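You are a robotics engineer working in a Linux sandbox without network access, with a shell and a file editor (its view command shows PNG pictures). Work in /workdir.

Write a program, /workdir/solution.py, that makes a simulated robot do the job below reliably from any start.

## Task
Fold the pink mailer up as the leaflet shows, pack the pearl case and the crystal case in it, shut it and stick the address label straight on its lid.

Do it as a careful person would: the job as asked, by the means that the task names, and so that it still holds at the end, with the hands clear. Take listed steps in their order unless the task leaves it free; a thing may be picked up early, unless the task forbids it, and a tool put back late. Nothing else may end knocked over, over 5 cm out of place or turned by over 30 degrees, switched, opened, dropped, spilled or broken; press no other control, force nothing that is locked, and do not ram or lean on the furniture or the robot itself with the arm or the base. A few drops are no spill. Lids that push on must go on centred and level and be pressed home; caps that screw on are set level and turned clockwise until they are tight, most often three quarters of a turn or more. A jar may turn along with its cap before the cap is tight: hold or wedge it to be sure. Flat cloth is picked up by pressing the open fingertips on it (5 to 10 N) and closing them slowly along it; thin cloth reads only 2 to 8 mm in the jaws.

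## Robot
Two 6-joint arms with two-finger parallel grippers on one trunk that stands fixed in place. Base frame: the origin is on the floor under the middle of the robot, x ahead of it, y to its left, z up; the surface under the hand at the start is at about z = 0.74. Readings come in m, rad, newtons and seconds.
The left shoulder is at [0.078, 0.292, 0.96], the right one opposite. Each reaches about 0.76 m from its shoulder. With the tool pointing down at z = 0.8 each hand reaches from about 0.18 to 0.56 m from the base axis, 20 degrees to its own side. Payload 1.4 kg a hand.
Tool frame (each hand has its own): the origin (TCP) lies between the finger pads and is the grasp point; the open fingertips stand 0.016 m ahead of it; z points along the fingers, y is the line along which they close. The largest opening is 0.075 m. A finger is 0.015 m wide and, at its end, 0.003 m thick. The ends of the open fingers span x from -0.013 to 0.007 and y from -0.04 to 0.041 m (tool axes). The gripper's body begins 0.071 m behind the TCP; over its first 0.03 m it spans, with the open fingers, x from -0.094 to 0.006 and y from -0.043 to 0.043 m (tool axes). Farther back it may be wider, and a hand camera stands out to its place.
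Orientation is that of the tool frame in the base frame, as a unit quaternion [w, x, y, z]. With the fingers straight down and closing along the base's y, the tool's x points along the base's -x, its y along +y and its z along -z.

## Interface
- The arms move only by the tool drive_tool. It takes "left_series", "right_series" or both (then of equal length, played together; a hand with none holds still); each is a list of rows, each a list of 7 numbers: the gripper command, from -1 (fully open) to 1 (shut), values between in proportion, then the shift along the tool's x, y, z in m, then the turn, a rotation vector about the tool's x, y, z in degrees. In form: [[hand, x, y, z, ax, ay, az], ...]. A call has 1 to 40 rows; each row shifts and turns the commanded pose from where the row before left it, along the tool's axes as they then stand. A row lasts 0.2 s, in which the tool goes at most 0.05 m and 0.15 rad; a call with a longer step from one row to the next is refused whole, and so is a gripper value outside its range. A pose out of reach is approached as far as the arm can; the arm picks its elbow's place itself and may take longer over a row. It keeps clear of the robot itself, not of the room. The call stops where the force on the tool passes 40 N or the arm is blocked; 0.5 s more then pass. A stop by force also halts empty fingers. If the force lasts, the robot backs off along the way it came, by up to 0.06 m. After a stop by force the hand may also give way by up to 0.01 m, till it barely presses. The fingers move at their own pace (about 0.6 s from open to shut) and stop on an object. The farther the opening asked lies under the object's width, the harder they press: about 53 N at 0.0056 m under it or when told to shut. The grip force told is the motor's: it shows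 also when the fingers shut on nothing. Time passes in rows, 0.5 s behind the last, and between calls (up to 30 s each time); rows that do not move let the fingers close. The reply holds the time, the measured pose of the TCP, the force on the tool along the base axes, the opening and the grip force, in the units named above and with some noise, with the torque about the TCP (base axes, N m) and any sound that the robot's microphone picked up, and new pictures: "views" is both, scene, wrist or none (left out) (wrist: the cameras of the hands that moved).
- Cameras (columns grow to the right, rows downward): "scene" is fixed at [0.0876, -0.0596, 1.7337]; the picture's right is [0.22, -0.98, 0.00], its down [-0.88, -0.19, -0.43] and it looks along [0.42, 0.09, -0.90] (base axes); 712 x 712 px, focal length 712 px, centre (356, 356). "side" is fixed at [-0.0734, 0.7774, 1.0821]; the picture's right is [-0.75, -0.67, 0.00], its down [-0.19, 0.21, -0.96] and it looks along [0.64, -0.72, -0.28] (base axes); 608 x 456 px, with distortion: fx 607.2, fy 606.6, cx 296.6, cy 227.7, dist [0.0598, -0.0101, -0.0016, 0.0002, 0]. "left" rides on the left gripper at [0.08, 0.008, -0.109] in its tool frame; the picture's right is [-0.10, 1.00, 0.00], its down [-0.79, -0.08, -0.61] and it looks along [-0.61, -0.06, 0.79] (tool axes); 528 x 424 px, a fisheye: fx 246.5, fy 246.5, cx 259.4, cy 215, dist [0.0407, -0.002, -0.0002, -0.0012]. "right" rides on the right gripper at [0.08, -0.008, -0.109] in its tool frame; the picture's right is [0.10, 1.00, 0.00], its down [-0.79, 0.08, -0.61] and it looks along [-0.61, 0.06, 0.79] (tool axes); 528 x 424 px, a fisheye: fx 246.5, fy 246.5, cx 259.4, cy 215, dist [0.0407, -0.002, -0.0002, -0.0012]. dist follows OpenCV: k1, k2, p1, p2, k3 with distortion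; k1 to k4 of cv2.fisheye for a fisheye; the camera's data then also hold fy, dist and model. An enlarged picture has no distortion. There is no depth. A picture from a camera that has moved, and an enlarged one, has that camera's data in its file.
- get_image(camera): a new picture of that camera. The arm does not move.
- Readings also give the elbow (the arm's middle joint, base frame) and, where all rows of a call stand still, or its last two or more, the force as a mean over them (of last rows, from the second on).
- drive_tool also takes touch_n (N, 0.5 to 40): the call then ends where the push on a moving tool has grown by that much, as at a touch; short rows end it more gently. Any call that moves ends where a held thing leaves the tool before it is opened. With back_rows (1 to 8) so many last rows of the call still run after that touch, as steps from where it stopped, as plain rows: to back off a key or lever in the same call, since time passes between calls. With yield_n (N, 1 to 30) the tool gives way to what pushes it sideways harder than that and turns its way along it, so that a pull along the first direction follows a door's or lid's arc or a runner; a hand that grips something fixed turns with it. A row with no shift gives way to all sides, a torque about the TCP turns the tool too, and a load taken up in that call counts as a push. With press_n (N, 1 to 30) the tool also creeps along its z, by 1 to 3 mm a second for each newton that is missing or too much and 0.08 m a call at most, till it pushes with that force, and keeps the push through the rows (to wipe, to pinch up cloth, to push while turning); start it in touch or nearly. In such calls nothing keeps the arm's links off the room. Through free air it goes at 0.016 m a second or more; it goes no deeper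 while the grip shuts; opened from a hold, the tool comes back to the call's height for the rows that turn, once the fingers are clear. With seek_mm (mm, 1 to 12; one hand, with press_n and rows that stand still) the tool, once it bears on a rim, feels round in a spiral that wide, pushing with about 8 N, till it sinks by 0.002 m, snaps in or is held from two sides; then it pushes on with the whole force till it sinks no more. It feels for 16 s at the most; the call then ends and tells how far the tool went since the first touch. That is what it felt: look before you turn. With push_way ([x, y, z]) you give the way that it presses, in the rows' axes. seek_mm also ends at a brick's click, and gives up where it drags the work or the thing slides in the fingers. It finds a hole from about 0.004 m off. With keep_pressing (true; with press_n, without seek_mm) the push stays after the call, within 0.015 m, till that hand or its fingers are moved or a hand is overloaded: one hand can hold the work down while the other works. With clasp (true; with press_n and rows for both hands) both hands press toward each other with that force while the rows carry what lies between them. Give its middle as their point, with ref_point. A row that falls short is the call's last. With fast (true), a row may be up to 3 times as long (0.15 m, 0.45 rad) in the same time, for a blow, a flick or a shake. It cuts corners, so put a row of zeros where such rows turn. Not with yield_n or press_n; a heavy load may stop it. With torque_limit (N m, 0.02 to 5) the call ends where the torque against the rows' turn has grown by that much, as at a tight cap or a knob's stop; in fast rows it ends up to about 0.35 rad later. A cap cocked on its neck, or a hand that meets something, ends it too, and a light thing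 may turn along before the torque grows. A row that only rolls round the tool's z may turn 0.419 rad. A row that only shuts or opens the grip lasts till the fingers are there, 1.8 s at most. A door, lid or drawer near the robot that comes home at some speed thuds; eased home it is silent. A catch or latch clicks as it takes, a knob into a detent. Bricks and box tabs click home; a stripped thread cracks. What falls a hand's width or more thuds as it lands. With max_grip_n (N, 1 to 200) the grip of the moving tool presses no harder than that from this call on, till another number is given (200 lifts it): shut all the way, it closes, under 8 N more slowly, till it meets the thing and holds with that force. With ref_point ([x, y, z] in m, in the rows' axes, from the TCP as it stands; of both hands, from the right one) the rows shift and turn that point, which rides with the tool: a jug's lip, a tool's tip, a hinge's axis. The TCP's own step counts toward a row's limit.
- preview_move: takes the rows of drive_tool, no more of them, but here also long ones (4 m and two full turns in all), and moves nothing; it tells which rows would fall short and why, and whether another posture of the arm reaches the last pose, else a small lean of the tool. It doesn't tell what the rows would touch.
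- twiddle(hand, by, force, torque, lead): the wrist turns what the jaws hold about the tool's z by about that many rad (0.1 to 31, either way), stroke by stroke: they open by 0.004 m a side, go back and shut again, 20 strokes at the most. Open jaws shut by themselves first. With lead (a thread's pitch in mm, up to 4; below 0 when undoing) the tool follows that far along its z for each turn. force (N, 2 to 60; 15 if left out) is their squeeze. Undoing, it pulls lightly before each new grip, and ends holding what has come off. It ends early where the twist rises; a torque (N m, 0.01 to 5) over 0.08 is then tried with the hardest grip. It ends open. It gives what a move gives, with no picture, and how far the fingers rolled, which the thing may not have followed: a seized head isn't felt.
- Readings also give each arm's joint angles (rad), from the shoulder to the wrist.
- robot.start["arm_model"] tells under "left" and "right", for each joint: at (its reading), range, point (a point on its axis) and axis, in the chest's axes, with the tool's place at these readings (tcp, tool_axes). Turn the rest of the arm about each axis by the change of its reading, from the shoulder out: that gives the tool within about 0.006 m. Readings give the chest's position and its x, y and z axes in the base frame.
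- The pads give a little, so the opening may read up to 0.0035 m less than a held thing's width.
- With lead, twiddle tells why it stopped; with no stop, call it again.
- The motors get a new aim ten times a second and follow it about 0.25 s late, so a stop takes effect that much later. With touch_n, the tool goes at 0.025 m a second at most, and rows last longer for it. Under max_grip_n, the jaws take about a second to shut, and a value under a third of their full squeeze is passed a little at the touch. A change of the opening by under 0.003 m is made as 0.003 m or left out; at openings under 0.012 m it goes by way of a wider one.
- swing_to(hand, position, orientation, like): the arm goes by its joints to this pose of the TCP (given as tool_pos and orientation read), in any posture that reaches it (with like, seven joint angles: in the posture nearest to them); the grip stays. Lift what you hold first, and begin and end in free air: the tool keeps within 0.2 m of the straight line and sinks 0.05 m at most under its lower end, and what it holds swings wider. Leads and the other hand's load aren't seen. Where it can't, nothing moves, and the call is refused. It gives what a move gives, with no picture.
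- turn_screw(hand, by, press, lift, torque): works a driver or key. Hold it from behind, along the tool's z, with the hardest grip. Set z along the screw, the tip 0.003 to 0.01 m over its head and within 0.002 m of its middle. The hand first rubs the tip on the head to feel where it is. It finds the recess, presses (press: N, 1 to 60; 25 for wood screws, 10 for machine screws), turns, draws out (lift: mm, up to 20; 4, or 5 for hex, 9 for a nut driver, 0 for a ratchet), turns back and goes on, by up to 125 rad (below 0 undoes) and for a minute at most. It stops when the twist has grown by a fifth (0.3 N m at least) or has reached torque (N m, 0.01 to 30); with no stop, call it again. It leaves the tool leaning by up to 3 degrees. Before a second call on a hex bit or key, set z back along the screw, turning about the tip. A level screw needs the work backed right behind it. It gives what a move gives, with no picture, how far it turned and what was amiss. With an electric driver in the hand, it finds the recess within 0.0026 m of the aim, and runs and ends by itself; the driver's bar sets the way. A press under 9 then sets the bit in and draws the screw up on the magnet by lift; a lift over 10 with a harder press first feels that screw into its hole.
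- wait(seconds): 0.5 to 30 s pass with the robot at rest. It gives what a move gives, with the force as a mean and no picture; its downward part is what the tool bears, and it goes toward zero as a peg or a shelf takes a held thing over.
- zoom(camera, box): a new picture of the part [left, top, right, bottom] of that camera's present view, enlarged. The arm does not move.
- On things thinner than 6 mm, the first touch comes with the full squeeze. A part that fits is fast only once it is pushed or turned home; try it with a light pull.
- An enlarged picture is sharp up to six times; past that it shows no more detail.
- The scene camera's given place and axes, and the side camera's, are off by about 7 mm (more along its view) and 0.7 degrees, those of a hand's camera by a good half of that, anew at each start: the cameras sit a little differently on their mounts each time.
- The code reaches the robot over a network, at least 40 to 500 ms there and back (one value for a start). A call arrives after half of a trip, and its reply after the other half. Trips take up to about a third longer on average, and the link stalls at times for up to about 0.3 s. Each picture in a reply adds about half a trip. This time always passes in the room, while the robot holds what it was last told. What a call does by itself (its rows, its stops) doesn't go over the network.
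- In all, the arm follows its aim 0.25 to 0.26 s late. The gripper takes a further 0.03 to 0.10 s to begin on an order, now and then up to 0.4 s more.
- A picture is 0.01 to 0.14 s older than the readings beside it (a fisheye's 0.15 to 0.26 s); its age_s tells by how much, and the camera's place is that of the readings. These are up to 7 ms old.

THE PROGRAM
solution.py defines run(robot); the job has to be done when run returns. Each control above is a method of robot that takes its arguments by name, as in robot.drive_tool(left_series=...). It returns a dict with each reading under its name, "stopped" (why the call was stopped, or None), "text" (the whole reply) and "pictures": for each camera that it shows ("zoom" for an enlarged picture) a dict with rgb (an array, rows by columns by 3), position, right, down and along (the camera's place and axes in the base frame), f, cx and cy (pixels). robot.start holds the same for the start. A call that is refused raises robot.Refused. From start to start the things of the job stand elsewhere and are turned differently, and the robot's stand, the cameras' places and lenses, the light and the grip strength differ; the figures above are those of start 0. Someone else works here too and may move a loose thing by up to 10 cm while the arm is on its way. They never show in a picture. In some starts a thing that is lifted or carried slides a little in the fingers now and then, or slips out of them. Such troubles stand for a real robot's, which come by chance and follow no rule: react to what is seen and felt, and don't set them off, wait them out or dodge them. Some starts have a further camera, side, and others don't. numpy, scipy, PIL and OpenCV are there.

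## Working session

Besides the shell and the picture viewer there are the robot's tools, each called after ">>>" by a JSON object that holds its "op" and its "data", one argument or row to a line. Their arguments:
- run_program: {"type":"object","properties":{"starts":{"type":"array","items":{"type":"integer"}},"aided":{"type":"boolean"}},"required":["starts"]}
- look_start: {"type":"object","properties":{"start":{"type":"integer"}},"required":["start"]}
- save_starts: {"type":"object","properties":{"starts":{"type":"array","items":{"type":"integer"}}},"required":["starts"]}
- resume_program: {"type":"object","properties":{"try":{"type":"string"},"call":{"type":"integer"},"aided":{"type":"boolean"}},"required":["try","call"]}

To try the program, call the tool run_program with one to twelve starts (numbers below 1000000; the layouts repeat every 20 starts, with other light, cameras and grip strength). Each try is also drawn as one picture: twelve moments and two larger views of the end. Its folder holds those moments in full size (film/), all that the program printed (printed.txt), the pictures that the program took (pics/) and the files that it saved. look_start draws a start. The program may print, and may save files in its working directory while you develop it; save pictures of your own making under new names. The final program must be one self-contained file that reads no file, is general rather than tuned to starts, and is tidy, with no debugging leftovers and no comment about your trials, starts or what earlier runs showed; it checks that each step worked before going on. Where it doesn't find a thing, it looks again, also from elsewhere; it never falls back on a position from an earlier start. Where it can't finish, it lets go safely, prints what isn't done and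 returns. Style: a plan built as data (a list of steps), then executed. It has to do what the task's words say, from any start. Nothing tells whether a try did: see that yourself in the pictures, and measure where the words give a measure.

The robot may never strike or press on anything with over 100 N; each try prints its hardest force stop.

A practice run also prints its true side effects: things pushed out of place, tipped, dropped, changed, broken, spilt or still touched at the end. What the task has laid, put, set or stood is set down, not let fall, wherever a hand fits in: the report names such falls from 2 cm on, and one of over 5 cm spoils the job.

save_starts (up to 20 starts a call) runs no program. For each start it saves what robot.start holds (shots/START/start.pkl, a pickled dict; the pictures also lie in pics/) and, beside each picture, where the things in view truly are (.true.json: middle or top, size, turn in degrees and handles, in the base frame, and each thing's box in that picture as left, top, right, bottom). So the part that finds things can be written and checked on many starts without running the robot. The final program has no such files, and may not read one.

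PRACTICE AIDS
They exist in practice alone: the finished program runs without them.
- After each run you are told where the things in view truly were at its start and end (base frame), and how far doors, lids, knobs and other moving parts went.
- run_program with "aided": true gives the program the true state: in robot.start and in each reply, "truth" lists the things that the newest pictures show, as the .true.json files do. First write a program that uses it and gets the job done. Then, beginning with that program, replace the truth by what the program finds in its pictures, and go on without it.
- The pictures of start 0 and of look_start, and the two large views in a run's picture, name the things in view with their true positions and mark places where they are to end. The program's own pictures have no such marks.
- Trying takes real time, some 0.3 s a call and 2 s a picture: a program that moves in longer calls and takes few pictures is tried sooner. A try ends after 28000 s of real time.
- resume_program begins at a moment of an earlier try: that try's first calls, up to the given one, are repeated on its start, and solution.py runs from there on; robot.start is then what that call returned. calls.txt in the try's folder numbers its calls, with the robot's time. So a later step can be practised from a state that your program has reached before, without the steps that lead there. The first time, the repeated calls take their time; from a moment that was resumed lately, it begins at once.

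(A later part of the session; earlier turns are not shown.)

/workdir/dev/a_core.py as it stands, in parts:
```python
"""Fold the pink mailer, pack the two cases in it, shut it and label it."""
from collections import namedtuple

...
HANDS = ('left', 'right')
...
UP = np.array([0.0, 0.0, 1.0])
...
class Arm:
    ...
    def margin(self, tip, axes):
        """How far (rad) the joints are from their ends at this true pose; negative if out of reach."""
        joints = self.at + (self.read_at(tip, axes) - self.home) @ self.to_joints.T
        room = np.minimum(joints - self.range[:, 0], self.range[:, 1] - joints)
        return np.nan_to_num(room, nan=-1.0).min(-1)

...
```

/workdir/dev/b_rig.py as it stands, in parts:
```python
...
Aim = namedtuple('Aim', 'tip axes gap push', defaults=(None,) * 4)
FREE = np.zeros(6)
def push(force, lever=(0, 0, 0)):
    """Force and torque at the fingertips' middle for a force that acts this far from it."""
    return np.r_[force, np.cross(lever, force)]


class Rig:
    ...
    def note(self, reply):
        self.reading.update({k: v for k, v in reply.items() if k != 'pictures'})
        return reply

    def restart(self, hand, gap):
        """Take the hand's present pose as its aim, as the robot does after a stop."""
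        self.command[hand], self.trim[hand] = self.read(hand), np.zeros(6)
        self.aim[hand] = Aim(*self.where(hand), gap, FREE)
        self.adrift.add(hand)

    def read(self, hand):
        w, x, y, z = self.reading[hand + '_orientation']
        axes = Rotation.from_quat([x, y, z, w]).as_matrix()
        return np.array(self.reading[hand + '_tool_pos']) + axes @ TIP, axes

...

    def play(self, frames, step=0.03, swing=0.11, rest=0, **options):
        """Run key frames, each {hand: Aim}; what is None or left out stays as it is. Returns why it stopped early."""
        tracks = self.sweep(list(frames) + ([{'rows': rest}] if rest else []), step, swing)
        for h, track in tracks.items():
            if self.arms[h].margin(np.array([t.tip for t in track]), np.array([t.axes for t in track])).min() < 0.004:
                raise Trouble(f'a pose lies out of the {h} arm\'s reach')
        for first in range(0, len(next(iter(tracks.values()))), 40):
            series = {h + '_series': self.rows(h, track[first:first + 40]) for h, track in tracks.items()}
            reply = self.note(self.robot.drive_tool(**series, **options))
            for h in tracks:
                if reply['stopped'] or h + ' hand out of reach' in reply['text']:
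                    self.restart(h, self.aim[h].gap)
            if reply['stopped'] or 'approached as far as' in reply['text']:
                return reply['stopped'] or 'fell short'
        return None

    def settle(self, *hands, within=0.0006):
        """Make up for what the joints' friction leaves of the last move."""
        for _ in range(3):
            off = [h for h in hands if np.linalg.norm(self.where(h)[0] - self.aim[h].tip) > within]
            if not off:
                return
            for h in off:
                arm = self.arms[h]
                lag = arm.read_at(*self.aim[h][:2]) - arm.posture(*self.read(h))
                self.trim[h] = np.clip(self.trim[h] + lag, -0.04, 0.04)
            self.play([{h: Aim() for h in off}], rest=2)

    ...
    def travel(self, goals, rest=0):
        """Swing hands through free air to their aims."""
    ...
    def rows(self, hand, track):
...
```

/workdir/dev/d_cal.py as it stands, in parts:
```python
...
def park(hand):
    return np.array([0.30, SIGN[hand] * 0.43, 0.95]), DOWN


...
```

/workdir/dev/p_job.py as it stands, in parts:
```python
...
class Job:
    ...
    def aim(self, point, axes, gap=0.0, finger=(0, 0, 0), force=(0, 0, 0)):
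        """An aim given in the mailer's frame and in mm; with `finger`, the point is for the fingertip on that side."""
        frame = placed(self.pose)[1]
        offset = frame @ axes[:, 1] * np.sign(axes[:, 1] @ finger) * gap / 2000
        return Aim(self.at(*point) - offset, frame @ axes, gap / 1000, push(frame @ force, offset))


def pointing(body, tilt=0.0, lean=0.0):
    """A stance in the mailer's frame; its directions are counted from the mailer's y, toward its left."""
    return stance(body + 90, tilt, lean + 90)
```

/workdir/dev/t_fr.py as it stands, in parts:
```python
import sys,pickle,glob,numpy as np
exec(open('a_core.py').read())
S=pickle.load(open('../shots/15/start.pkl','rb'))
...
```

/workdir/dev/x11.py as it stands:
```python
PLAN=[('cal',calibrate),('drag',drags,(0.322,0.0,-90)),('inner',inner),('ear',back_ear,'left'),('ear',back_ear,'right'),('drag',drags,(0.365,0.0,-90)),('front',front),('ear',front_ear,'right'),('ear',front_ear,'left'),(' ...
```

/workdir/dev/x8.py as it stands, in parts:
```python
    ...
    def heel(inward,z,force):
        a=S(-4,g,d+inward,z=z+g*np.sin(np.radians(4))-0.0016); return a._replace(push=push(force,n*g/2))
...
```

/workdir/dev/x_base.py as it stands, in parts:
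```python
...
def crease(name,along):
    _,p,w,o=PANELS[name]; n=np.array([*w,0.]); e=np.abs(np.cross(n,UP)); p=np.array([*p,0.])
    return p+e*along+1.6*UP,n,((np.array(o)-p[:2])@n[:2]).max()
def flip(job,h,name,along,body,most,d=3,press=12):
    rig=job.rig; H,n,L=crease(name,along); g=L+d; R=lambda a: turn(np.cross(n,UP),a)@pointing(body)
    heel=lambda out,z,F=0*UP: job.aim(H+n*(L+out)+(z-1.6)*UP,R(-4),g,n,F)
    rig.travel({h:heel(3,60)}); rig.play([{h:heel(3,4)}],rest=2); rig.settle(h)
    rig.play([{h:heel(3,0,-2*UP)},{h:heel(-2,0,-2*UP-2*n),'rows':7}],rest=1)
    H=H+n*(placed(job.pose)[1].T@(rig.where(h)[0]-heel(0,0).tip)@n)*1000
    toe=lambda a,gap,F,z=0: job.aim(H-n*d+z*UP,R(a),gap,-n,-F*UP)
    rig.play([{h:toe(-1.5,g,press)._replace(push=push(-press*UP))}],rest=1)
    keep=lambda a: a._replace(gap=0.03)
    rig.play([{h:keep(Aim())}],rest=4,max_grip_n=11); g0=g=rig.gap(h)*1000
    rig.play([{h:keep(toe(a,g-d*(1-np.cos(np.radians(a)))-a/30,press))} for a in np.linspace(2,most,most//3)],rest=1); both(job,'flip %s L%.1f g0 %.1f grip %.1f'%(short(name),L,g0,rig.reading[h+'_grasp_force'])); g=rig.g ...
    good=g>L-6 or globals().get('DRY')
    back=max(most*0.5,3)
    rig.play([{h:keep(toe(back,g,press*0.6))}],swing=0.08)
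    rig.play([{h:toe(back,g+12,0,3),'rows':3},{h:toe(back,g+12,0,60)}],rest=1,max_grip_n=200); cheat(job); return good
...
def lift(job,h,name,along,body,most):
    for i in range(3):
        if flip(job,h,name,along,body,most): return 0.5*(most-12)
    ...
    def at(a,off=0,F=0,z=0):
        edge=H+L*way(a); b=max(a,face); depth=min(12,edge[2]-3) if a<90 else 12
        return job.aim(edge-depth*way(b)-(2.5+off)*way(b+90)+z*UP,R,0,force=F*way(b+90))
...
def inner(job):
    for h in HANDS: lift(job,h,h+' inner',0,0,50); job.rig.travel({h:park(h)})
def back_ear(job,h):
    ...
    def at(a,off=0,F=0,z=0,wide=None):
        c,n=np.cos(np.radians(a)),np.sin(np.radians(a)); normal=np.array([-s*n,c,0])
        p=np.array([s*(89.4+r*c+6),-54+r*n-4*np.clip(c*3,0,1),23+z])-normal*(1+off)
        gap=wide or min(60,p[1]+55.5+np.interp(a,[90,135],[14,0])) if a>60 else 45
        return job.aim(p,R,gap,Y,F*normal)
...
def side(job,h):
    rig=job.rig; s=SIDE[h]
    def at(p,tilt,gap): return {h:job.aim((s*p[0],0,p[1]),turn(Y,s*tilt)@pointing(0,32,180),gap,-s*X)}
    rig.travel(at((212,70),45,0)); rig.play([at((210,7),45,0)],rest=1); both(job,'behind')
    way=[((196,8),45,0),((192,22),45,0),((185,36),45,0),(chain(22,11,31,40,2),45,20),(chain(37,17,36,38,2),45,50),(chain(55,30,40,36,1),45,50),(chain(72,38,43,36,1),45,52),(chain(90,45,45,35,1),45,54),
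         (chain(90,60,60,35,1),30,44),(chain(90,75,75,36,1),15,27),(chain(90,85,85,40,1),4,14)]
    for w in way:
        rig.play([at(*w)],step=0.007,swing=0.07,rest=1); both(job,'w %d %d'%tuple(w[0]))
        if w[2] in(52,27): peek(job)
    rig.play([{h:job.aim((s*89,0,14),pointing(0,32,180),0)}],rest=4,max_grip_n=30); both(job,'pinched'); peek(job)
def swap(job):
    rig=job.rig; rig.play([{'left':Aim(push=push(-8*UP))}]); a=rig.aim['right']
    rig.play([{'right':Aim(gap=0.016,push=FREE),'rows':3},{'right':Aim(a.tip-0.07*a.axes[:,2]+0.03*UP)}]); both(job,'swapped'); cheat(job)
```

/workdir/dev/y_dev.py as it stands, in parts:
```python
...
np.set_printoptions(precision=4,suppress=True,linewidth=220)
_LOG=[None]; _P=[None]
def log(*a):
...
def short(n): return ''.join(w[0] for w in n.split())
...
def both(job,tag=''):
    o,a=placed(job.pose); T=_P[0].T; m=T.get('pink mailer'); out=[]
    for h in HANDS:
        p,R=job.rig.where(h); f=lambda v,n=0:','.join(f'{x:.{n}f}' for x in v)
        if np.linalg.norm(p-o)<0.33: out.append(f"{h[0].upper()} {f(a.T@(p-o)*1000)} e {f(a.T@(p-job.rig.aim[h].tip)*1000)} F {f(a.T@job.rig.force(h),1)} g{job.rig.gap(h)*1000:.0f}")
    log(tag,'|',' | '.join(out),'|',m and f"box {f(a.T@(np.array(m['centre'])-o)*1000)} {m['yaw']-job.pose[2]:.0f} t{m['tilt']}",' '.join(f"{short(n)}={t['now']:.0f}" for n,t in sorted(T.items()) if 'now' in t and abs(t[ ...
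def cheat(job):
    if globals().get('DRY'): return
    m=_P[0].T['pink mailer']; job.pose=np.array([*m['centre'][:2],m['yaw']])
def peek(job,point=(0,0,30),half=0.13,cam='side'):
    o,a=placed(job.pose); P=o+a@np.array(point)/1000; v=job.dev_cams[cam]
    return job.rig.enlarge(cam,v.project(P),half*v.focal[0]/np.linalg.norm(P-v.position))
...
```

```bash
cd /workdir/dev; W=260 ./lg | grep -v ' T end'
```

```text
/workdir/runs/037_start15
[155] === step 7 ear
[164] swept | L -42,-54,23 e -0,-0,-2 F 0.4,-0.2,7.2 g2 | R 78,-45,22 e 3,-1,-1 F 1.3,-0.7,0.3 g23 | box -0,2,1 1 t0 fw=85 lbe=87 liw=21 rbe=87 rfe=133 riw=19
[165] pressed | L -42,-54,24 e -0,1,-1 F -0.4,-0.1,8.3 g2 | R 69,-48,22 e 2,2,-1 F 0.4,1.3,-0.1 g12 | box -2,4,1 2 t0 fw=85 lbe=87 liw=21 rbe=87 rfe=164 riw=19
[167] rest | L -42,-54,24 e -0,1,-1 F -0.2,-0.4,6.9 g2 | R 101,-46,72 e -1,-0,-1 F 0.3,-0.6,-1.0 g44 | box -2,4,1 1 t0 fw=85 lbe=87 liw=21 rbe=87 rfe=97 riw=19
[170] === step 8 ear
[177] swept | L -78,-45,22 e -3,-1,-1 F -1.1,-0.4,-0.7 g24 | R 42,-54,25 e 0,0,-0 F 0.7,-0.3,7.2 g2 | box -0,2,1 0 t0 fw=85 lbe=87 lfe=129 liw=21 rbe=87 rfe=97 riw=19
[178] pressed | L -69,-49,22 e -2,1,-1 F -0.9,0.6,-0.5 g12 | R 42,-54,25 e 0,1,-0 F 1.3,-0.5,7.6 g2 | box 1,4,1 -1 t0 fw=85 lbe=87 lfe=162 liw=21 rbe=87 rfe=97 riw=19
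[180] rest | L -101,-47,72 e 1,-0,-1 F -0.5,-0.1,0.2 g44 | R 42,-54,25 e 0,1,-0 F 0.1,-0.3,7.4 g2 | box 1,4,1 -1 t0 fw=85 lbe=87 lfe=96 liw=21 rbe=87 rfe=97 riw=19
[183] === step 9 back
[193] gripped | L -43,-56,23 e -1,-1,-2 F -0.0,-1.4,4.8 g2 | R 89,73,22 e -1,-0,0 F -1.7,1.6,1.7 g2 | box 0,0,1 0 t0 fw=86 lfe=96 rbe=89 rfe=97 riw=19
[194] up | L -42,-56,23 e -0,-1,-2 F -0.2,-0.0,4.9 g2 | R 93,38,28 e 3,-6,-1 F -0.4,2.0,3.4 g2 | box 1,-2,1 -1 t0 bw=60 fw=86 lbe=87 lfe=96 rbe=88 rfe=97 riw=19
[197] open | L -42,-56,23 e -0,-1,-2 F 0.6,-0.3,4.5 g2 | R 93,54,30 e 3,-5,1 F 0.6,-1.1,0.1 g20 | box 1,-1,1 -1 t0 bw=29 fw=86 lfe=96 rbe=89 rfe=97 riw=19
[200] gripped | L -42,-56,23 e -0,-1,-2 F -0.1,-0.2,4.9 g2 | R 89,59,30 e -0,0,0 F -0.7,-0.3,1.4 g2 | box 0,-1,1 0 t0 bw=29 fw=86 lfe=96 rbe=90 rfe=97 riw=19
[201] held | L -42,-56,23 e -0,-1,-2 F 0.6,-0.1,5.2 g2 | R 90,28,19 e 1,-3,-2 F -0.6,0.2,7.8 g2 | box 0,-1,1 0 t0 bw=89 fw=86 lbe=87 lfe=96 rbe=90 rfe=97 riw=19
[203] alone | R 91,28,20 e 1,-3,-2 F 0.7,-1.2,7.0 g2 | box 0,0,1 0 t0 bw=89 fw=83 lbe=87 rbe=90 rfe=97 riw=19
[204] === step 10 side
[206] behind | L -211,-1,8 e -1,-1,1 F -0.2,-0.3,0.9 g0 | R 91,28,20 e 1,-3,-2 F 0.1,-0.6,7.9 g2 | box 0,0,1 0 t0 bw=89 fw=83 liw=21 rbe=90 rfe=97 riw=19
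[207] w 196 8 | L -197,-1,9 e -1,-1,1 F 0.5,0.3,-1.1 g0 | R 91,28,20 e 1,-3,-2 F 0.1,-0.5,8.0 g2 | box 0,0,1 0 t0 bw=89 fw=83 liw=21 rbe=90 rfe=97 riw=19
[208] w 192 22 | L -193,0,22 e -1,0,-0 F -0.2,0.5,-1.0 g0 | R 91,28,19 e 1,-3,-2 F 0.4,-1.0,7.9 g2 | box 0,0,1 0 t0 bw=89 fw=83 liw=26 low=3 lwt=2 rbe=90 rfe=97 riw=19
[209] w 185 36 | L -186,0,35 e -1,0,-1 F -1.1,0.3,-0.9 g0 | R 91,28,19 e 1,-3,-2 F 0.3,-0.1,8.1 g2 | box 0,0,1 0 t0 bw=89 fw=83 liw=33 low=6 lwt=4 rbe=90 rfe=97 riw=19
[210] w 166 59 | L -176,-1,50 e -2,-1,-3 F -1.3,0.6,-1.7 g20 | R 91,28,19 e 1,-3,-2 F -0.4,-0.0,7.6 g2 | box 0,-1,1 1 t0 bw=89 lfe=96 liw=44 low=15 lwt=9 rbe=90 rfe=97 riw=19
[211] w 141 76 | L -161,-0,57 e -2,-0,-2 F -1.1,0.2,-0.1 g50 | R 91,29,19 e 1,-2,-2 F 0.6,0.1,7.7 g2 | box 0,0,1 0 t0 bw=89 lfe=96 liw=52 low=30 lwt=12 rbe=90 rfe=97 riw=19
[212] w 103 81 | L -122,-1,64 e -1,-1,0 F -1.1,0.1,-0.7 g50 | R 91,29,19 e 1,-2,-2 F -0.3,-1.2,7.6 g2 | box 0,0,1 0 t0 lbe=88 lfe=96 liw=44 low=66 lwt=9 rbe=90 rfe=97
[213] w 75 75 | L -92,0,60 e 2,0,3 F -0.9,-0.3,1.6 g53 | R 91,29,19 e 1,-2,-2 F -0.4,-0.3,7.1 g2 | box 0,0,1 1 t0 lbe=89 lfe=96 liw=44 low=89 lwt=9 rbe=90 rfe=97
[215] w 52 60 | L -73,3,44 e -1,3,3 F -1.6,-0.3,1.5 g53 | R 91,29,19 e 2,-2,-2 F 0.1,-1.8,8.3 g2 | box 1,0,1 0 t0 lbe=91 lfe=96 liw=74 low=90 lwt=17 rbe=90 rfe=97
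[216] w 56 41 | L -72,3,34 e 3,3,3 F -0.7,0.2,0.3 g44 | R 92,29,19 e 2,-2,-2 F -0.6,-1.3,7.8 g2 | box 2,0,1 1 t0 lbe=91 lfe=96 liw=103 low=90 lwt=14 rbe=91 rfe=97
[217] w 67 26 | L -77,3,26 e 3,3,3 F 1.6,1.3,1.2 g27 | R 92,29,19 e 3,-2,-2 F 0.4,-0.5,8.2 g2 | box 3,-1,1 1 t0 lbe=91 lfe=89 liw=133 low=90 lwt=14 rbe=92 rfe=97
[219]   !! ['stopped in row 4 (left hand): the held thing left the tool; the commanded pose is now the measured one']
[219] w 78 16 | L -82,5,22 e 0,0,0 F 0.4,-0.6,0.3 g15 | R 91,31,22 e 2,0,1 F 0.3,1.0,0.9 g2 | box 3,0,2 1 t1 lbe=90 lfe=90 liw=126 low=90 lwt=42 rbe=92 rfe=97
[220] pinched | L -87,5,19 e 2,5,5 F 1.1,-2.4,7.1 g7 | R 92,30,21 e 2,-1,-0 F 1.0,-1.8,1.8 g2 | box 3,-1,1 1 t0 lbe=90 lfe=90 liw=124 low=90 lwt=55 rbe=92 rfe=97
[221] === step 11 swap
[223] swapped | L -88,3,17 e 1,3,3 F -0.9,-2.1,19.1 g7 | R 86,-18,104 e -4,7,9 F 0.2,1.2,-1.3 g16 | box 3,-1,2 1 t0 bw=89 fw=84 lbe=90 lfe=90 liw=122 low=90 lwt=57 rbe=94 rfe=97
[223] === step 12 side
[225] behind | L -91,6,17 e 1,3,3 F -0.4,-1.5,18.2 g7 | R 202,11,14 e -8,11,7 F 0.5,0.7,0.4 g0 | box -0,1,2 0 t0 bw=89 fw=84 lbe=90 lfe=90 liw=122 low=90 lwt=58 riw=13 rwt=-3
[226] w 196 8 | L -91,6,17 e 1,3,3 F 0.4,-3.6,19.9 g7 | R 188,10,16 e -8,10,8 F -0.5,-0.5,1.0 g0 | box -0,1,2 0 t0 bw=89 fw=84 lbe=90 lfe=90 liw=122 low=90 lwt=58 riw=17 row=-2 rwt=-2
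[227] w 192 22 | L -91,6,17 e 1,3,3 F -0.1,-2.3,20.2 g7 | R 185,10,31 e -7,10,9 F -0.2,0.3,-1.1 g0 | box -0,1,2 0 t0 bw=89 fw=84 lbe=90 lfe=90 liw=122 low=90 lwt=58 riw=18 rwt=-2
[228] w 185 36 | L -91,6,17 e 1,4,3 F -0.2,-2.8,20.7 g7 | R 179,10,45 e -6,10,9 F 0.7,0.2,-0.6 g0 | box -0,1,2 0 t0 bw=89 fw=84 lbe=90 lfe=90 liw=122 low=90 lwt=58 riw=18 rwt=-2
[229] w 166 59 | L -91,6,17 e 1,4,3 F 0.3,-1.2,17.3 g7 | R 168,8,62 e -5,8,10 F 0.3,0.7,-0.1 g20 | box -0,1,2 0 t0 bw=89 lbe=90 lfe=90 liw=122 low=90 lwt=58 riw=18 rwt=-2
[230] w 141 76 | L -91,6,17 e 1,4,3 F 0.6,-2.3,21.1 g7 | R 153,7,68 e -5,7,10 F 1.1,-0.3,-0.9 g50 | box -0,1,2 0 t0 lbe=90 lfe=90 liw=122 low=90 lwt=58 rbe=94 riw=18 rwt=-2
[231] w 103 81 | L -91,6,17 e 1,4,3 F -0.3,-1.1,18.9 g7 | R 117,8,75 e -5,8,12 F -0.3,-0.4,-0.5 g50 | box -0,1,2 0 t0 lbe=90 lfe=90 liw=122 low=90 lwt=58 rbe=94 rfe=97 riw=18 rwt=-2
[232] w 75 75 | L -91,6,17 e 1,4,3 F -0.4,-1.3,17.2 g7 | R 88,10,69 e -5,10,12 F 0.7,-0.1,0.9 g53 | box -0,1,2 0 t0 lbe=90 lfe=90 liw=122 low=90 lwt=58 rbe=94 rfe=97 rwt=-2
[234] w 52 60 | L -91,6,17 e 1,4,3 F 0.5,-1.6,17.1 g7 | R 66,11,53 e -6,11,12 F 0.6,-0.5,-0.4 g53 | box -0,1,2 0 t0 lbe=90 lfe=90 liw=122 low=90 lwt=58 rbe=100 rfe=97 rwt=-2
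[235] w 56 41 | L -91,6,17 e 1,4,3 F 0.2,-0.7,15.8 g7 | R 68,12,43 e -7,12,13 F 0.6,-0.7,-1.3 g44 | box -0,1,2 0 t0 lbe=90 lfe=90 liw=122 low=90 lwt=58 rbe=97 rfe=97 rwt=-2
[236] w 67 26 | L -91,6,17 e 1,4,3 F 0.3,-1.0,17.9 g7 | R 74,12,36 e -7,12,13 F 0.2,0.9,1.2 g27 | box -0,1,2 0 t0 lbe=90 lfe=90 liw=122 low=90 lwt=58 rbe=96 rfe=97 rwt=-2
[238] w 78 16 | L -91,6,17 e 1,4,3 F -0.5,-1.4,17.8 g7 | R 78,13,30 e -7,13,14 F 1.0,-1.1,1.2 g14 | box -0,1,2 0 t0 lbe=90 lfe=90 liw=122 low=90 lwt=58 rbe=99 rfe=97 rwt=-2
[239] pinched | L -91,7,17 e 1,4,3 F 0.6,-1.5,16.6 g7 | R 87,12,28 e -2,12,14 F 1.0,-1.2,4.7 g2 | box -0,2,1 0 t0 lbe=90 lfe=90 liw=122 low=90 lwt=58 rbe=92 rfe=97
```

```bash
cd /workdir/dev; python3 - <<'E'
s=open('b_rig.py').read()
a=s.index("        for first in range(0, len(next"); b=s.index("    def settle")
s=s[:a]+'''        while any(tracks.values()):
            before = dict(self.aim)
            series = {h + '_series': self.rows(h, track[:40]) for h, track in tracks.items()}
            reply = self.note(self.robot.drive_tool(**series, **options))
            stop = reply['stopped'] or ('approached as far as' in reply['text'] and 'fell short')
            if not stop:
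                tracks = {h: track[40:] for h, track in tracks.items()}
                continue
            for h in HANDS if reply['stopped'] else [h for h in tracks if h + ' hand out of reach' in reply['text']]:
                self.restart(h, self.aim[h].gap)
            row = re.search(r'stopped in row (\\d+)', reply['text'])
            if carrying or not row or 'held thing left' not in reply['text']:
                return stop
            done, count = int(row[1]), max(map(len, tracks.values()))
            tracks = {h: ([before[h]] + tracks.get(h, [before[h]] * count))[done - 1:] for h in HANDS}
        return None

'''+s[b:]
s=s.replace("def play(self, frames, step=0.03, swing=0.11, rest=0, **options):","def play(self, frames, step=0.03, swing=0.11, rest=0, carrying=False, **options):")
open('b_rig.py','w').write(s)
s=open('a_core.py').read(); s=s.replace('from collections import','import re\nfrom collections import'); open('a_core.py','w').write(s)
s=open('x_base.py').read()
a=s.index("    for w in way:"); b=s.index("def swap")
s=s[:a]+'''    rig.play([at(*w) for w in way[:-1]],step=0.007,swing=0.07,rest=1); both(job,'rolled')
    P=lambda z,gap,F=0:{h:job.aim((s*89,0,z),pointing(0,32,180),gap,force=-F*UP)}
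    rig.play([P(22,14)|{'rows':4}],rest=1); both(job,'near')
    rig.play([P(22,0)],rest=6,max_grip_n=6); both(job,'pinched %.1f'%rig.reading[h+'_grasp_force'])
    for z,F in((18,4),(14,8),(10,8)):
        rig.play([P(z,0,F)|{'rows':3}],rest=1); both(job,'down')
    peek(job); rig.play([P(10,0,5)],rest=2,max_grip_n=20); both(job,'hold')
'''+s[b:]
s=s.replace("rig=job.rig; rig.play([{'left':Aim(push=push(-8*UP))}]); a=","rig=job.rig; a=")
s+='''
def free(job):
    for h in HANDS:
        a=job.rig.aim[h]; job.rig.play([{h:Aim(push=FREE)},{h:Aim(gap=0.03),'rows':3}],rest=2); both(job,'open'); job.rig.play([{h:Aim(a.tip-0.05*a.axes[:,2]+0.05*UP)}]); job.rig.travel({h:park(h)})
    both(job,'free'); cheat(job); peek(job); peek(job,cam='scene')
'''
open('x_base.py','w').write(s)
E
sed -i "s/('side',side,'right')/('side',side,'right'),('free',free)/" x11.py; ./bld -r 037 10 x_base.py x11.py; ./dry
```

```text
resume: try 037_start15 call 204
built 54915
dry ok
```

>>> {"op": "resume_program", "data": {
  "try": "037_start15",
  "call": 204,
  "aided": true
}}

```text
start 15: the program ran to its end; ended at 620 s after 34 calls; force stops 0; side effects: parcel front is still touched; parcel right side is still touched; parcel right inner is still touched; picture: runs/038_start15/film.png
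truly, at the start (base frame, m): pink mailer middle [0.354, 0.019, 0.741], turned -81.0 degrees; pearl case middle [0.572, 0.284, 0.748], turned 77.0 degrees; pink mailer inside top [0.358, 0.019, 0.742], turned -81.0 degrees; crystal case middle [0.456, 0.288, 0.748], turned 117.0 degrees; address label middle [0.562, -0.215, 0.815], turned -54.0 degrees; pink mailer right front ear middle [0.294, -0.104, 0.741], turned to -0.0 degrees (shut 90.0, open 0.0); pink mailer right outer wall middle [0.372, -0.1, 0.741], turned to -0.0 degrees (shut 90.0, open 0.0); pink mailer right wall top middle [0.377, -0.129, 0.741], turned to 0.0 degrees (shut 90.0, open 0.0); pink mailer right inner wall middle [0.382, -0.158, 0.741], turned to 0.0 degrees (shut 90.0, open 0.0); pink mailer front wall middle [0.276, 0.006, 0.741], turned to 0.0 degrees (shut 90.0, open 0.0); pink mailer right back ear middle [0.448, -0.08, 0.741], turned to 0.0 degrees (shut 90.0, open 0.0); pink mailer back wall middle [0.433, 0.031, 0.741], turned to -0.0 degrees (shut 90.0, open 0.0); pink mailer left inner wall middle [0.327, 0.196, 0.741], turned to 0.0 degrees (shut 90.0, open 0.0); pink mailer left wall top middle [0.331, 0.166, 0.741], turned to 0.0 degrees (shut 90.0, open 0.0); pink mailer left outer wall middle [0.336, 0.137, 0.741], turned to -0.0 degrees (shut 90.0, open 0.0); pink mailer right lid wing middle [0.527, -0.058, 0.741], turned to 0.0 degrees (shut 90.0, open 0.0)
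truly, at the end (base frame, m): pink mailer middle [0.24, -0.371, 0.924], turned -62.0 degrees; pearl case middle [0.572, 0.284, 0.748], turned 77.0 degrees; pink mailer inside top [0.243, -0.371, 0.921], turned -62.0 degrees; crystal case middle [0.456, 0.288, 0.748], turned 117.0 degrees; address label middle [0.562, -0.215, 0.815], turned -54.0 degrees; pink mailer right outer wall middle [0.303, -0.437, 0.955], turned to 89.3 degrees (shut 90.0, open 0.0); pink mailer right inner wall middle [0.302, -0.418, 0.954], turned to 110.5 degrees (shut 90.0, open 0.0); pink mailer right front ear middle [0.289, -0.432, 0.988], turned to 89.4 degrees (shut 90.0, open 0.0); pink mailer right wall top middle [0.326, -0.42, 0.965], turned to 39.6 degrees (shut 90.0, open 0.0); pink mailer right back ear middle [0.32, -0.433, 0.923], turned to 89.3 degrees (shut 90.0, open 0.0); pink mailer front wall middle [0.236, -0.357, 0.986], turned to 76.8 degrees (shut 90.0, open 0.0); pink mailer back wall middle [0.286, -0.359, 0.88], turned to 76.1 degrees (shut 90.0, open 0.0); pink mailer right lid wing middle [0.4, -0.408, 0.913], turned to 0.4 degrees (shut 90.0, open 0.0); pink mailer lid middle [0.353, -0.321, 0.89], turned to -0.9 degrees (shut 90.0, open 0.0); pink mailer left front ear middle [0.208, -0.278, 0.947], turned to 88.4 degrees (shut 90.0, open 0.0); pink mailer left back ear middle [0.239, -0.279, 0.881], turned to 89.3 degrees (shut 90.0, open 0.0)
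truly, parts that move: pink mailer right front ear turns from 90 (shut) to 0 (open) degrees: -0 at the start, -0.7 to 163.8 on the way, 89.4 at the end; pink mailer right outer wall turns from 90 (shut) to 0 (open) degrees: -0 at the start, -0 to 90.5 on the way, 89.3 at the end; pink mailer right wall top turns from 90 (shut) to 0 (open) degrees: 0 at the start, 0 to 59 on the way, 39.6 at the end; pink mailer right inner wall turns from 90 (shut) to 0 (open) degrees: 0 at the start, 0 to 131.4 on the way, 110.5 at the end; pink mailer front wall turns from 90 (shut) to 0 (open) degrees: 0 at the start, 0 to 85.8 on the way, 76.8 at the end; pink mailer right back ear turns from 90 (shut) to 0 (open) degrees: 0 at the start, 0 to 92.6 on the way, 89.3 at the end; pink mailer back wall turns from 90 (shut) to 0 (open) degrees: -0 at the start, -0 to 89.3 on the way, 76.1 at the end; pink mailer left inner wall turns from 90 (shut) to 0 (open) degrees: 0 at the start, 0 to 130.8 on the way, 72.3 at the end
```

```bash
cd /workdir/dev; W=260 ./lg | grep -v ' T end'; ./mont - 2 500 zoom
```

```text
/workdir/runs/038_start15
[204] === step 10 side
[206] behind | L -211,-1,8 e -1,-1,1 F -0.1,0.8,0.7 g0 | R 90,28,20 e 1,-3,-1 F 0.6,-1.0,7.5 g2 | box 0,0,1 0 t0 bw=89 fw=83 liw=21 rbe=90 rfe=97 riw=19
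[207] rolled | L -77,3,27 e 3,3,4 F 0.5,-0.5,0.6 g27 | R 92,29,19 e 3,-2,-2 F 0.9,-0.3,6.6 g2 | box 4,0,1 1 t0 lbe=91 lfe=89 liw=131 low=89 lwt=16 rbe=92 rfe=97
[208]   !! ['stopped in row 4 (left hand): the held thing left the tool; the commanded pose is now the measured one']
[209] near | L -84,2,24 e 5,2,2 F 1.3,-0.1,-1.0 g13 | R 93,29,19 e 3,-2,-2 F 0.1,-2.1,8.9 g2 | box 4,-1,1 2 t0 lbe=90 lfe=90 liw=127 low=90 lwt=43 rbe=92 rfe=97
[210] pinched 1.8 | L -85,2,24 e 4,2,2 F 2.2,0.7,-0.6 g11 | R 92,29,19 e 3,-2,-2 F -0.0,-0.9,8.8 g2 | box 4,-1,1 2 t0 lbe=90 lfe=90 liw=126 low=90 lwt=46 rbe=92 rfe=97
[211] down | L -86,-0,16 e 3,-0,-2 F 1.9,1.3,0.8 g10 | R 92,29,19 e 3,-2,-2 F -0.2,-2.0,7.6 g2 | box 4,-1,1 2 t0 lbe=90 lfe=90 liw=124 low=90 lwt=51 rbe=92 rfe=97 riw=19
[212] down | L -86,-4,10 e 3,-4,-4 F 2.5,1.7,2.9 g9 | R 92,29,19 e 3,-2,-2 F 0.9,-0.0,8.7 g2 | box 4,-1,1 2 t0 lbe=90 lfe=90 liw=123 low=90 lwt=55 rbe=92 rfe=97 riw=19
[213] down | L -87,-7,4 e 2,-7,-6 F 2.0,1.3,3.9 g8 | R 92,29,19 e 3,-2,-2 F 0.2,-0.6,8.8 g2 | box 4,-1,1 2 t0 lbe=90 lfe=90 liw=122 low=90 lwt=58 rbe=92 rfe=97 riw=19
[215] hold | L -87,-6,5 e 2,-6,-5 F 2.6,0.8,-1.8 g8 | R 92,29,19 e 3,-2,-2 F 0.4,-0.7,9.0 g2 | box 3,-1,1 2 t0 lbe=90 lfe=90 liw=121 low=90 lwt=58 rbe=92 rfe=97 riw=19
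[215] === step 11 swap
[216] swapped | L -89,-6,5 e -0,-6,-5 F 2.0,0.0,2.4 g7 | R 89,-24,91 e -0,-0,-3 F -0.2,0.4,-0.7 g16 | box 1,-4,2 0 t0 bw=89 fw=84 lbe=90 lfe=90 liw=121 low=90 lwt=58 rbe=92 rfe=95
[216] === step 12 side
[219] behind | L -91,-2,5 e -1,-6,-5 F -0.1,0.1,1.3 g7 | R 211,-1,8 e 1,-1,1 F -0.2,0.1,1.5 g0 | box -1,-0,1 0 t0 bw=89 fw=84 lbe=90 lfe=90 liw=121 low=90 lwt=58 riw=19
[220] rolled | L -96,-3,4 e -5,-7,-6 F 0.3,-0.3,1.8 g7 | R 76,4,26 e -5,4,4 F 0.1,-0.5,1.4 g27 | box -7,1,1 0 t0 lbe=90 lfe=90 liw=121 low=90 lwt=58 rbe=92 rfe=89 riw=131 row=89 rwt=16
[221]   !! ['stopped in row 3 (right hand): the held thing left the tool; the commanded pose is now the measured one']
[222] near | L -94,-4,4 e -4,-8,-6 F -0.1,-0.8,0.5 g7 | R 82,2,23 e -7,2,1 F -0.1,0.3,1.3 g14 | box -6,-1,1 0 t0 lbe=90 lfe=90 liw=121 low=90 lwt=58 rbe=90 rfe=90 riw=128 row=90 rwt=40
[223] pinched 4.1 | L -94,-4,4 e -4,-8,-6 F -0.6,-1.0,0.3 g7 | R 84,2,23 e -5,2,1 F 0.2,0.5,0.2 g10 | box -6,-1,1 0 t0 lbe=90 lfe=90 liw=121 low=90 lwt=58 rbe=90 rfe=90 riw=125 row=90 rwt=50
[224] down | L -94,-4,4 e -4,-8,-6 F -0.3,-0.8,1.8 g7 | R 86,2,21 e -3,2,3 F -0.5,-3.7,13.4 g7 | box -6,-1,1 0 t0 lbe=90 lfe=90 liw=121 low=90 lwt=58 rbe=90 rfe=90 riw=123 row=90 rwt=57
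[225] down | L -94,-4,5 e -4,-8,-5 F 0.2,-1.1,1.5 g7 | R 86,2,16 e -3,2,2 F 0.7,-5.8,23.4 g7 | box -6,-1,1 0 t0 lbe=90 lfe=90 liw=121 low=90 lwt=58 rbe=90 rfe=90 riw=122 row=90 rwt=58
[226] down | L -94,-4,5 e -4,-8,-5 F -0.3,0.6,1.0 g7 | R 86,3,12 e -3,3,2 F 0.7,-5.6,24.5 g7 | box -6,-1,1 0 t0 lbe=90 lfe=90 liw=121 low=90 lwt=58 rbe=90 rfe=90 riw=121 row=90 rwt=59
[228] hold | L -94,-4,5 e -4,-8,-5 F 0.2,-0.5,1.1 g7 | R 86,4,13 e -3,4,3 F -0.0,-3.8,17.8 g7 | box -6,-0,1 0 t0 lbe=90 lfe=90 liw=121 low=90 lwt=58 rbe=90 rfe=90 riw=121 row=90 rwt=59
[228] === step 13 free
[229] open | L -90,1,10 e 0,-3,-0 F 0.8,0.5,-0.1 g30 | R 86,4,13 e -3,4,3 F 0.4,-3.3,15.1 g7 | box -6,-0,2 0 t0 lbe=89 lfe=89 liw=114 low=89 lwt=47 rbe=90 rfe=90 riw=121 row=90 rwt=59
[233] open | R 87,5,11 e -2,5,1 F 0.8,-0.5,0.9 g30 | box 7,0,1 1 t0 bw=77 fw=83 lbe=89 lfe=88 rbe=89 rfe=90 riw=110 row=89 rwt=44
[236] free |  | box 378,-113,184 32 t69 bw=76 fw=77 lbe=89 lfe=88 rbe=89 rfe=89 riw=110 row=89 rwt=40
[238] Traceback obot_link.py", line 53, in _answer < obot_link.py", line 67, in call < , line 727, in g < , line 377, in enlarge < , line 750, in peek < , line 886, i Refused: 800 is not a number from 0 to 712
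/workdir/runs/038_start15 4
```

View /workdir/view/m.png

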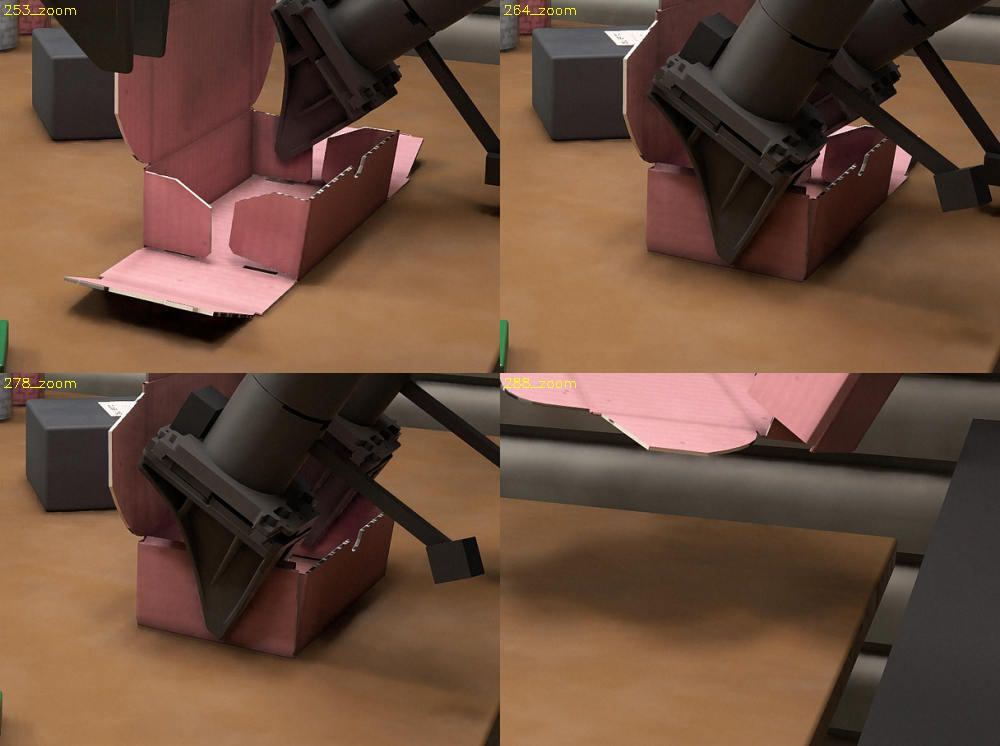

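```bash
cd /workdir/dev; python3 - <<'E'
s=open('x_base.py').read()
s=s.replace("rig=job.rig; H,n,L=crease(name,along); g=L+d;","rig=job.rig; H,n,L=crease(name,along); L+=52.3*('top' in name); g=L+d;")
s=s.replace("""    for h in HANDS: lift(job,h,h+' inner',0,0,50); job.rig.travel({h:park(h)})""","""    for h in HANDS:
        lift(job,h,h+' top',0,0,48); both(job,'top')
        if h=='right': lift(job,h,h+' inner',0,0,50); both(job,'inner')
        job.rig.travel({h:park(h)})""")
s=s.replace("    rig.play([at(*w) for w in way[:-1]],step=0.007,swing=0.07,rest=1); both(job,'rolled')","""    for part in(way[:5],way[5:7],way[7:8],way[8:9],way[9:10]): rig.play([at(*w) for w in part],step=0.007,swing=0.07,rest=1); both(job,'roll')""")
s=s.replace("for z,F in((18,4),(14,8),(10,8)):","for z,F in((16,4),):").replace("P(10,0,5)","P(16,0,5)")
s=s.replace("job.rig.play([{h:Aim(push=FREE)},{h:Aim(gap=0.03),'rows':3}],rest=2); both(job,'open'); job.rig.play([{h:Aim(a.tip-0.05*a.axes[:,2]+0.05*UP)}]); job.rig.travel({h:park(h)})\n    both(job,'free'); cheat(job); peek(job); peek(job,cam='scene')","job.rig.play([{h:Aim(push=FREE)},{h:Aim(gap=0.04),'rows':3}],rest=2); both(job,'open')")
open('x_base.py','w').write(s)
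s=open('y_dev.py').read()
s=s.replace("if 'now' in t and abs(t['now'])>1.5))","if 'now' in t and abs(t['now'])>1.5 and re.search(SHOW[0],short(n))))").replace("_LOG=[None];","SHOW=['.']; _LOG=[None];")
open('y_dev.py','w').write(s)
E
echo "SHOW[0]='ow|wt|iw'" >> x11.py;  ./bld -r 035 2 x_base.py x11.py; ./dry
```

```text
resume: try 035_start15 call 58
built 54440
Traceback , line 302, in play < , line 758, in _rec < , line 795, in flip < , line 819, in lift < , line 837, in back_ear < , line 774, in run sol.Trouble: a pose lies out of the right arm's reach
```

```bash
cd /workdir/dev; python3 - <<'E'
s=open('x_base.py').read()
s=s.replace("    rig.travel({h:heel(3,60)});","    while rig.arms[h].margin(*job.aim(H-n*(d+8),R(most),g,-n)[:2])<0.06: most-=1\n    rig.travel({h:heel(3,60)});")
open('x_base.py','w').write(s)
E
./bld -r 035 2 x_base.py x11.py; ./dry
```

```text
resume: try 035_start15 call 58
built 54521
dry ok
```

>>> {"op": "resume_program", "data": {
  "try": "035_start15",
  "call": 58,
  "aided": true
}}

```text
start 15: the program ran to its end; ended at 788 s after 259 calls; force stops 0; side effects: none; picture: runs/039_start15/film.png
truly, at the start (base frame, m): pink mailer middle [0.354, 0.019, 0.741], turned -81.0 degrees; pearl case middle [0.572, 0.284, 0.748], turned 77.0 degrees; pink mailer inside top [0.358, 0.019, 0.742], turned -81.0 degrees; crystal case middle [0.456, 0.288, 0.748], turned 117.0 degrees; address label middle [0.562, -0.215, 0.815], turned -54.0 degrees; pink mailer right front ear middle [0.294, -0.104, 0.741], turned to -0.0 degrees (shut 90.0, open 0.0); pink mailer right outer wall middle [0.372, -0.1, 0.741], turned to -0.0 degrees (shut 90.0, open 0.0); pink mailer right wall top middle [0.377,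 -0.129, 0.741], turned to 0.0 degrees (shut 90.0, open 0.0); pink mailer right inner wall middle [0.382, -0.158, 0.741], turned to 0.0 degrees (shut 90.0, open 0.0); pink mailer front wall middle [0.276, 0.006, 0.741], turned to 0.0 degrees (shut 90.0, open 0.0); pink mailer right back ear middle [0.448, -0.08, 0.741], turned to 0.0 degrees (shut 90.0, open 0.0); pink mailer back wall middle [0.433, 0.031, 0.741], turned to -0.0 degrees (shut 90.0, open 0.0); pink mailer left inner wall middle [0.327, 0.196, 0.741], turned to 0.0 degrees (shut 90.0, open 0.0); pink mailer left wall top middle [0.331, 0.166, 0.741], turned to 0.0 degrees (shut 90.0, open 0.0); pink mailer left outer wall middle [0.336, 0.137, 0.741], turned to -0.0 degrees (shut 90.0, open 0.0); pink mailer right lid wing middle [0.527, -0.058, 0.741], turned to 0.0 degrees (shut 90.0, open 0.0)
truly, at the end (base frame, m): pink mailer middle [0.357, 0.004, 0.741], turned -85.0 degrees; pearl case middle [0.572, 0.284, 0.748], turned 77.0 degrees; pink mailer inside top [0.361, 0.004, 0.742], turned -85.0 degrees; crystal case middle [0.456, 0.288, 0.748], turned 117.0 degrees; address label middle [0.562, -0.215, 0.815], turned -54.0 degrees; pink mailer right outer wall middle [0.367, -0.116, 0.741], turned to 0.1 degrees (shut 90.0, open 0.0); pink mailer left outer wall middle [0.347, 0.123, 0.741], turned to 0.1 degrees (shut 90.0, open 0.0); pink mailer left back ear middle [0.402, 0.097, 0.776], turned to 89.5 degrees (shut 90.0, open 0.0); pink mailer right back ear middle [0.417, -0.08, 0.776], turned to 91.8 degrees (shut 90.0, open 0.0); pink mailer right wall top middle [0.37, -0.145, 0.741], turned to 0.9 degrees (shut 90.0, open 0.0); pink mailer left wall top middle [0.344, 0.153, 0.741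], turned to 0.7 degrees (shut 90.0, open 0.0); pink mailer right inner wall middle [0.37, -0.154, 0.768], turned to 75.4 degrees (shut 90.0, open 0.0); pink mailer left inner wall middle [0.344, 0.163, 0.767], turned to 73.3 degrees (shut 90.0, open 0.0); pink mailer right front ear middle [0.289, -0.114, 0.747], turned to 0.0 degrees (shut 90.0, open 0.0); pink mailer left front ear middle [0.271, 0.109, 0.747], turned to 0.0 degrees (shut 90.0, open 0.0); pink mailer back wall middle [0.428, 0.01, 0.761], turned to 47.2 degrees (shut 90.0, open 0.0)
truly, parts that move: pink mailer right front ear turns from 90 (shut) to 0 (open) degrees: -0 at the start, -0 to 0.1 on the way, 0 at the end; pink mailer right outer wall turns from 90 (shut) to 0 (open) degrees: -0 at the start, -0.1 to 4.8 on the way, 0.1 at the end; pink mailer right wall top turns from 90 (shut) to 0 (open) degrees: 0 at the start, -1 to 11.2 on the way, 0.9 at the end; pink mailer right inner wall turns from 90 (shut) to 0 (open) degrees: 0 at the start, -0.1 to 141 on the way, 75.4 at the end; pink mailer front wall turns from 90 (shut) to 0 (open) degrees: 0 at the start, 0 to 13.4 on the way, 13.4 at the end; pink mailer right back ear turns from 90 (shut) to 0 (open) degrees: 0 at the start, -0.1 to 163.4 on the way, 91.8 at the end; pink mailer back wall turns from 90 (shut) to 0 (open) degrees: -0 at the start, -0.1 to 91.4 on the way, 47.2 at the end; pink mailer left inner wall turns from 90 (shut) to 0 (open) degrees: 0 at the start, -0.1 to 137.2 on the way, 73.3 at the end
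```

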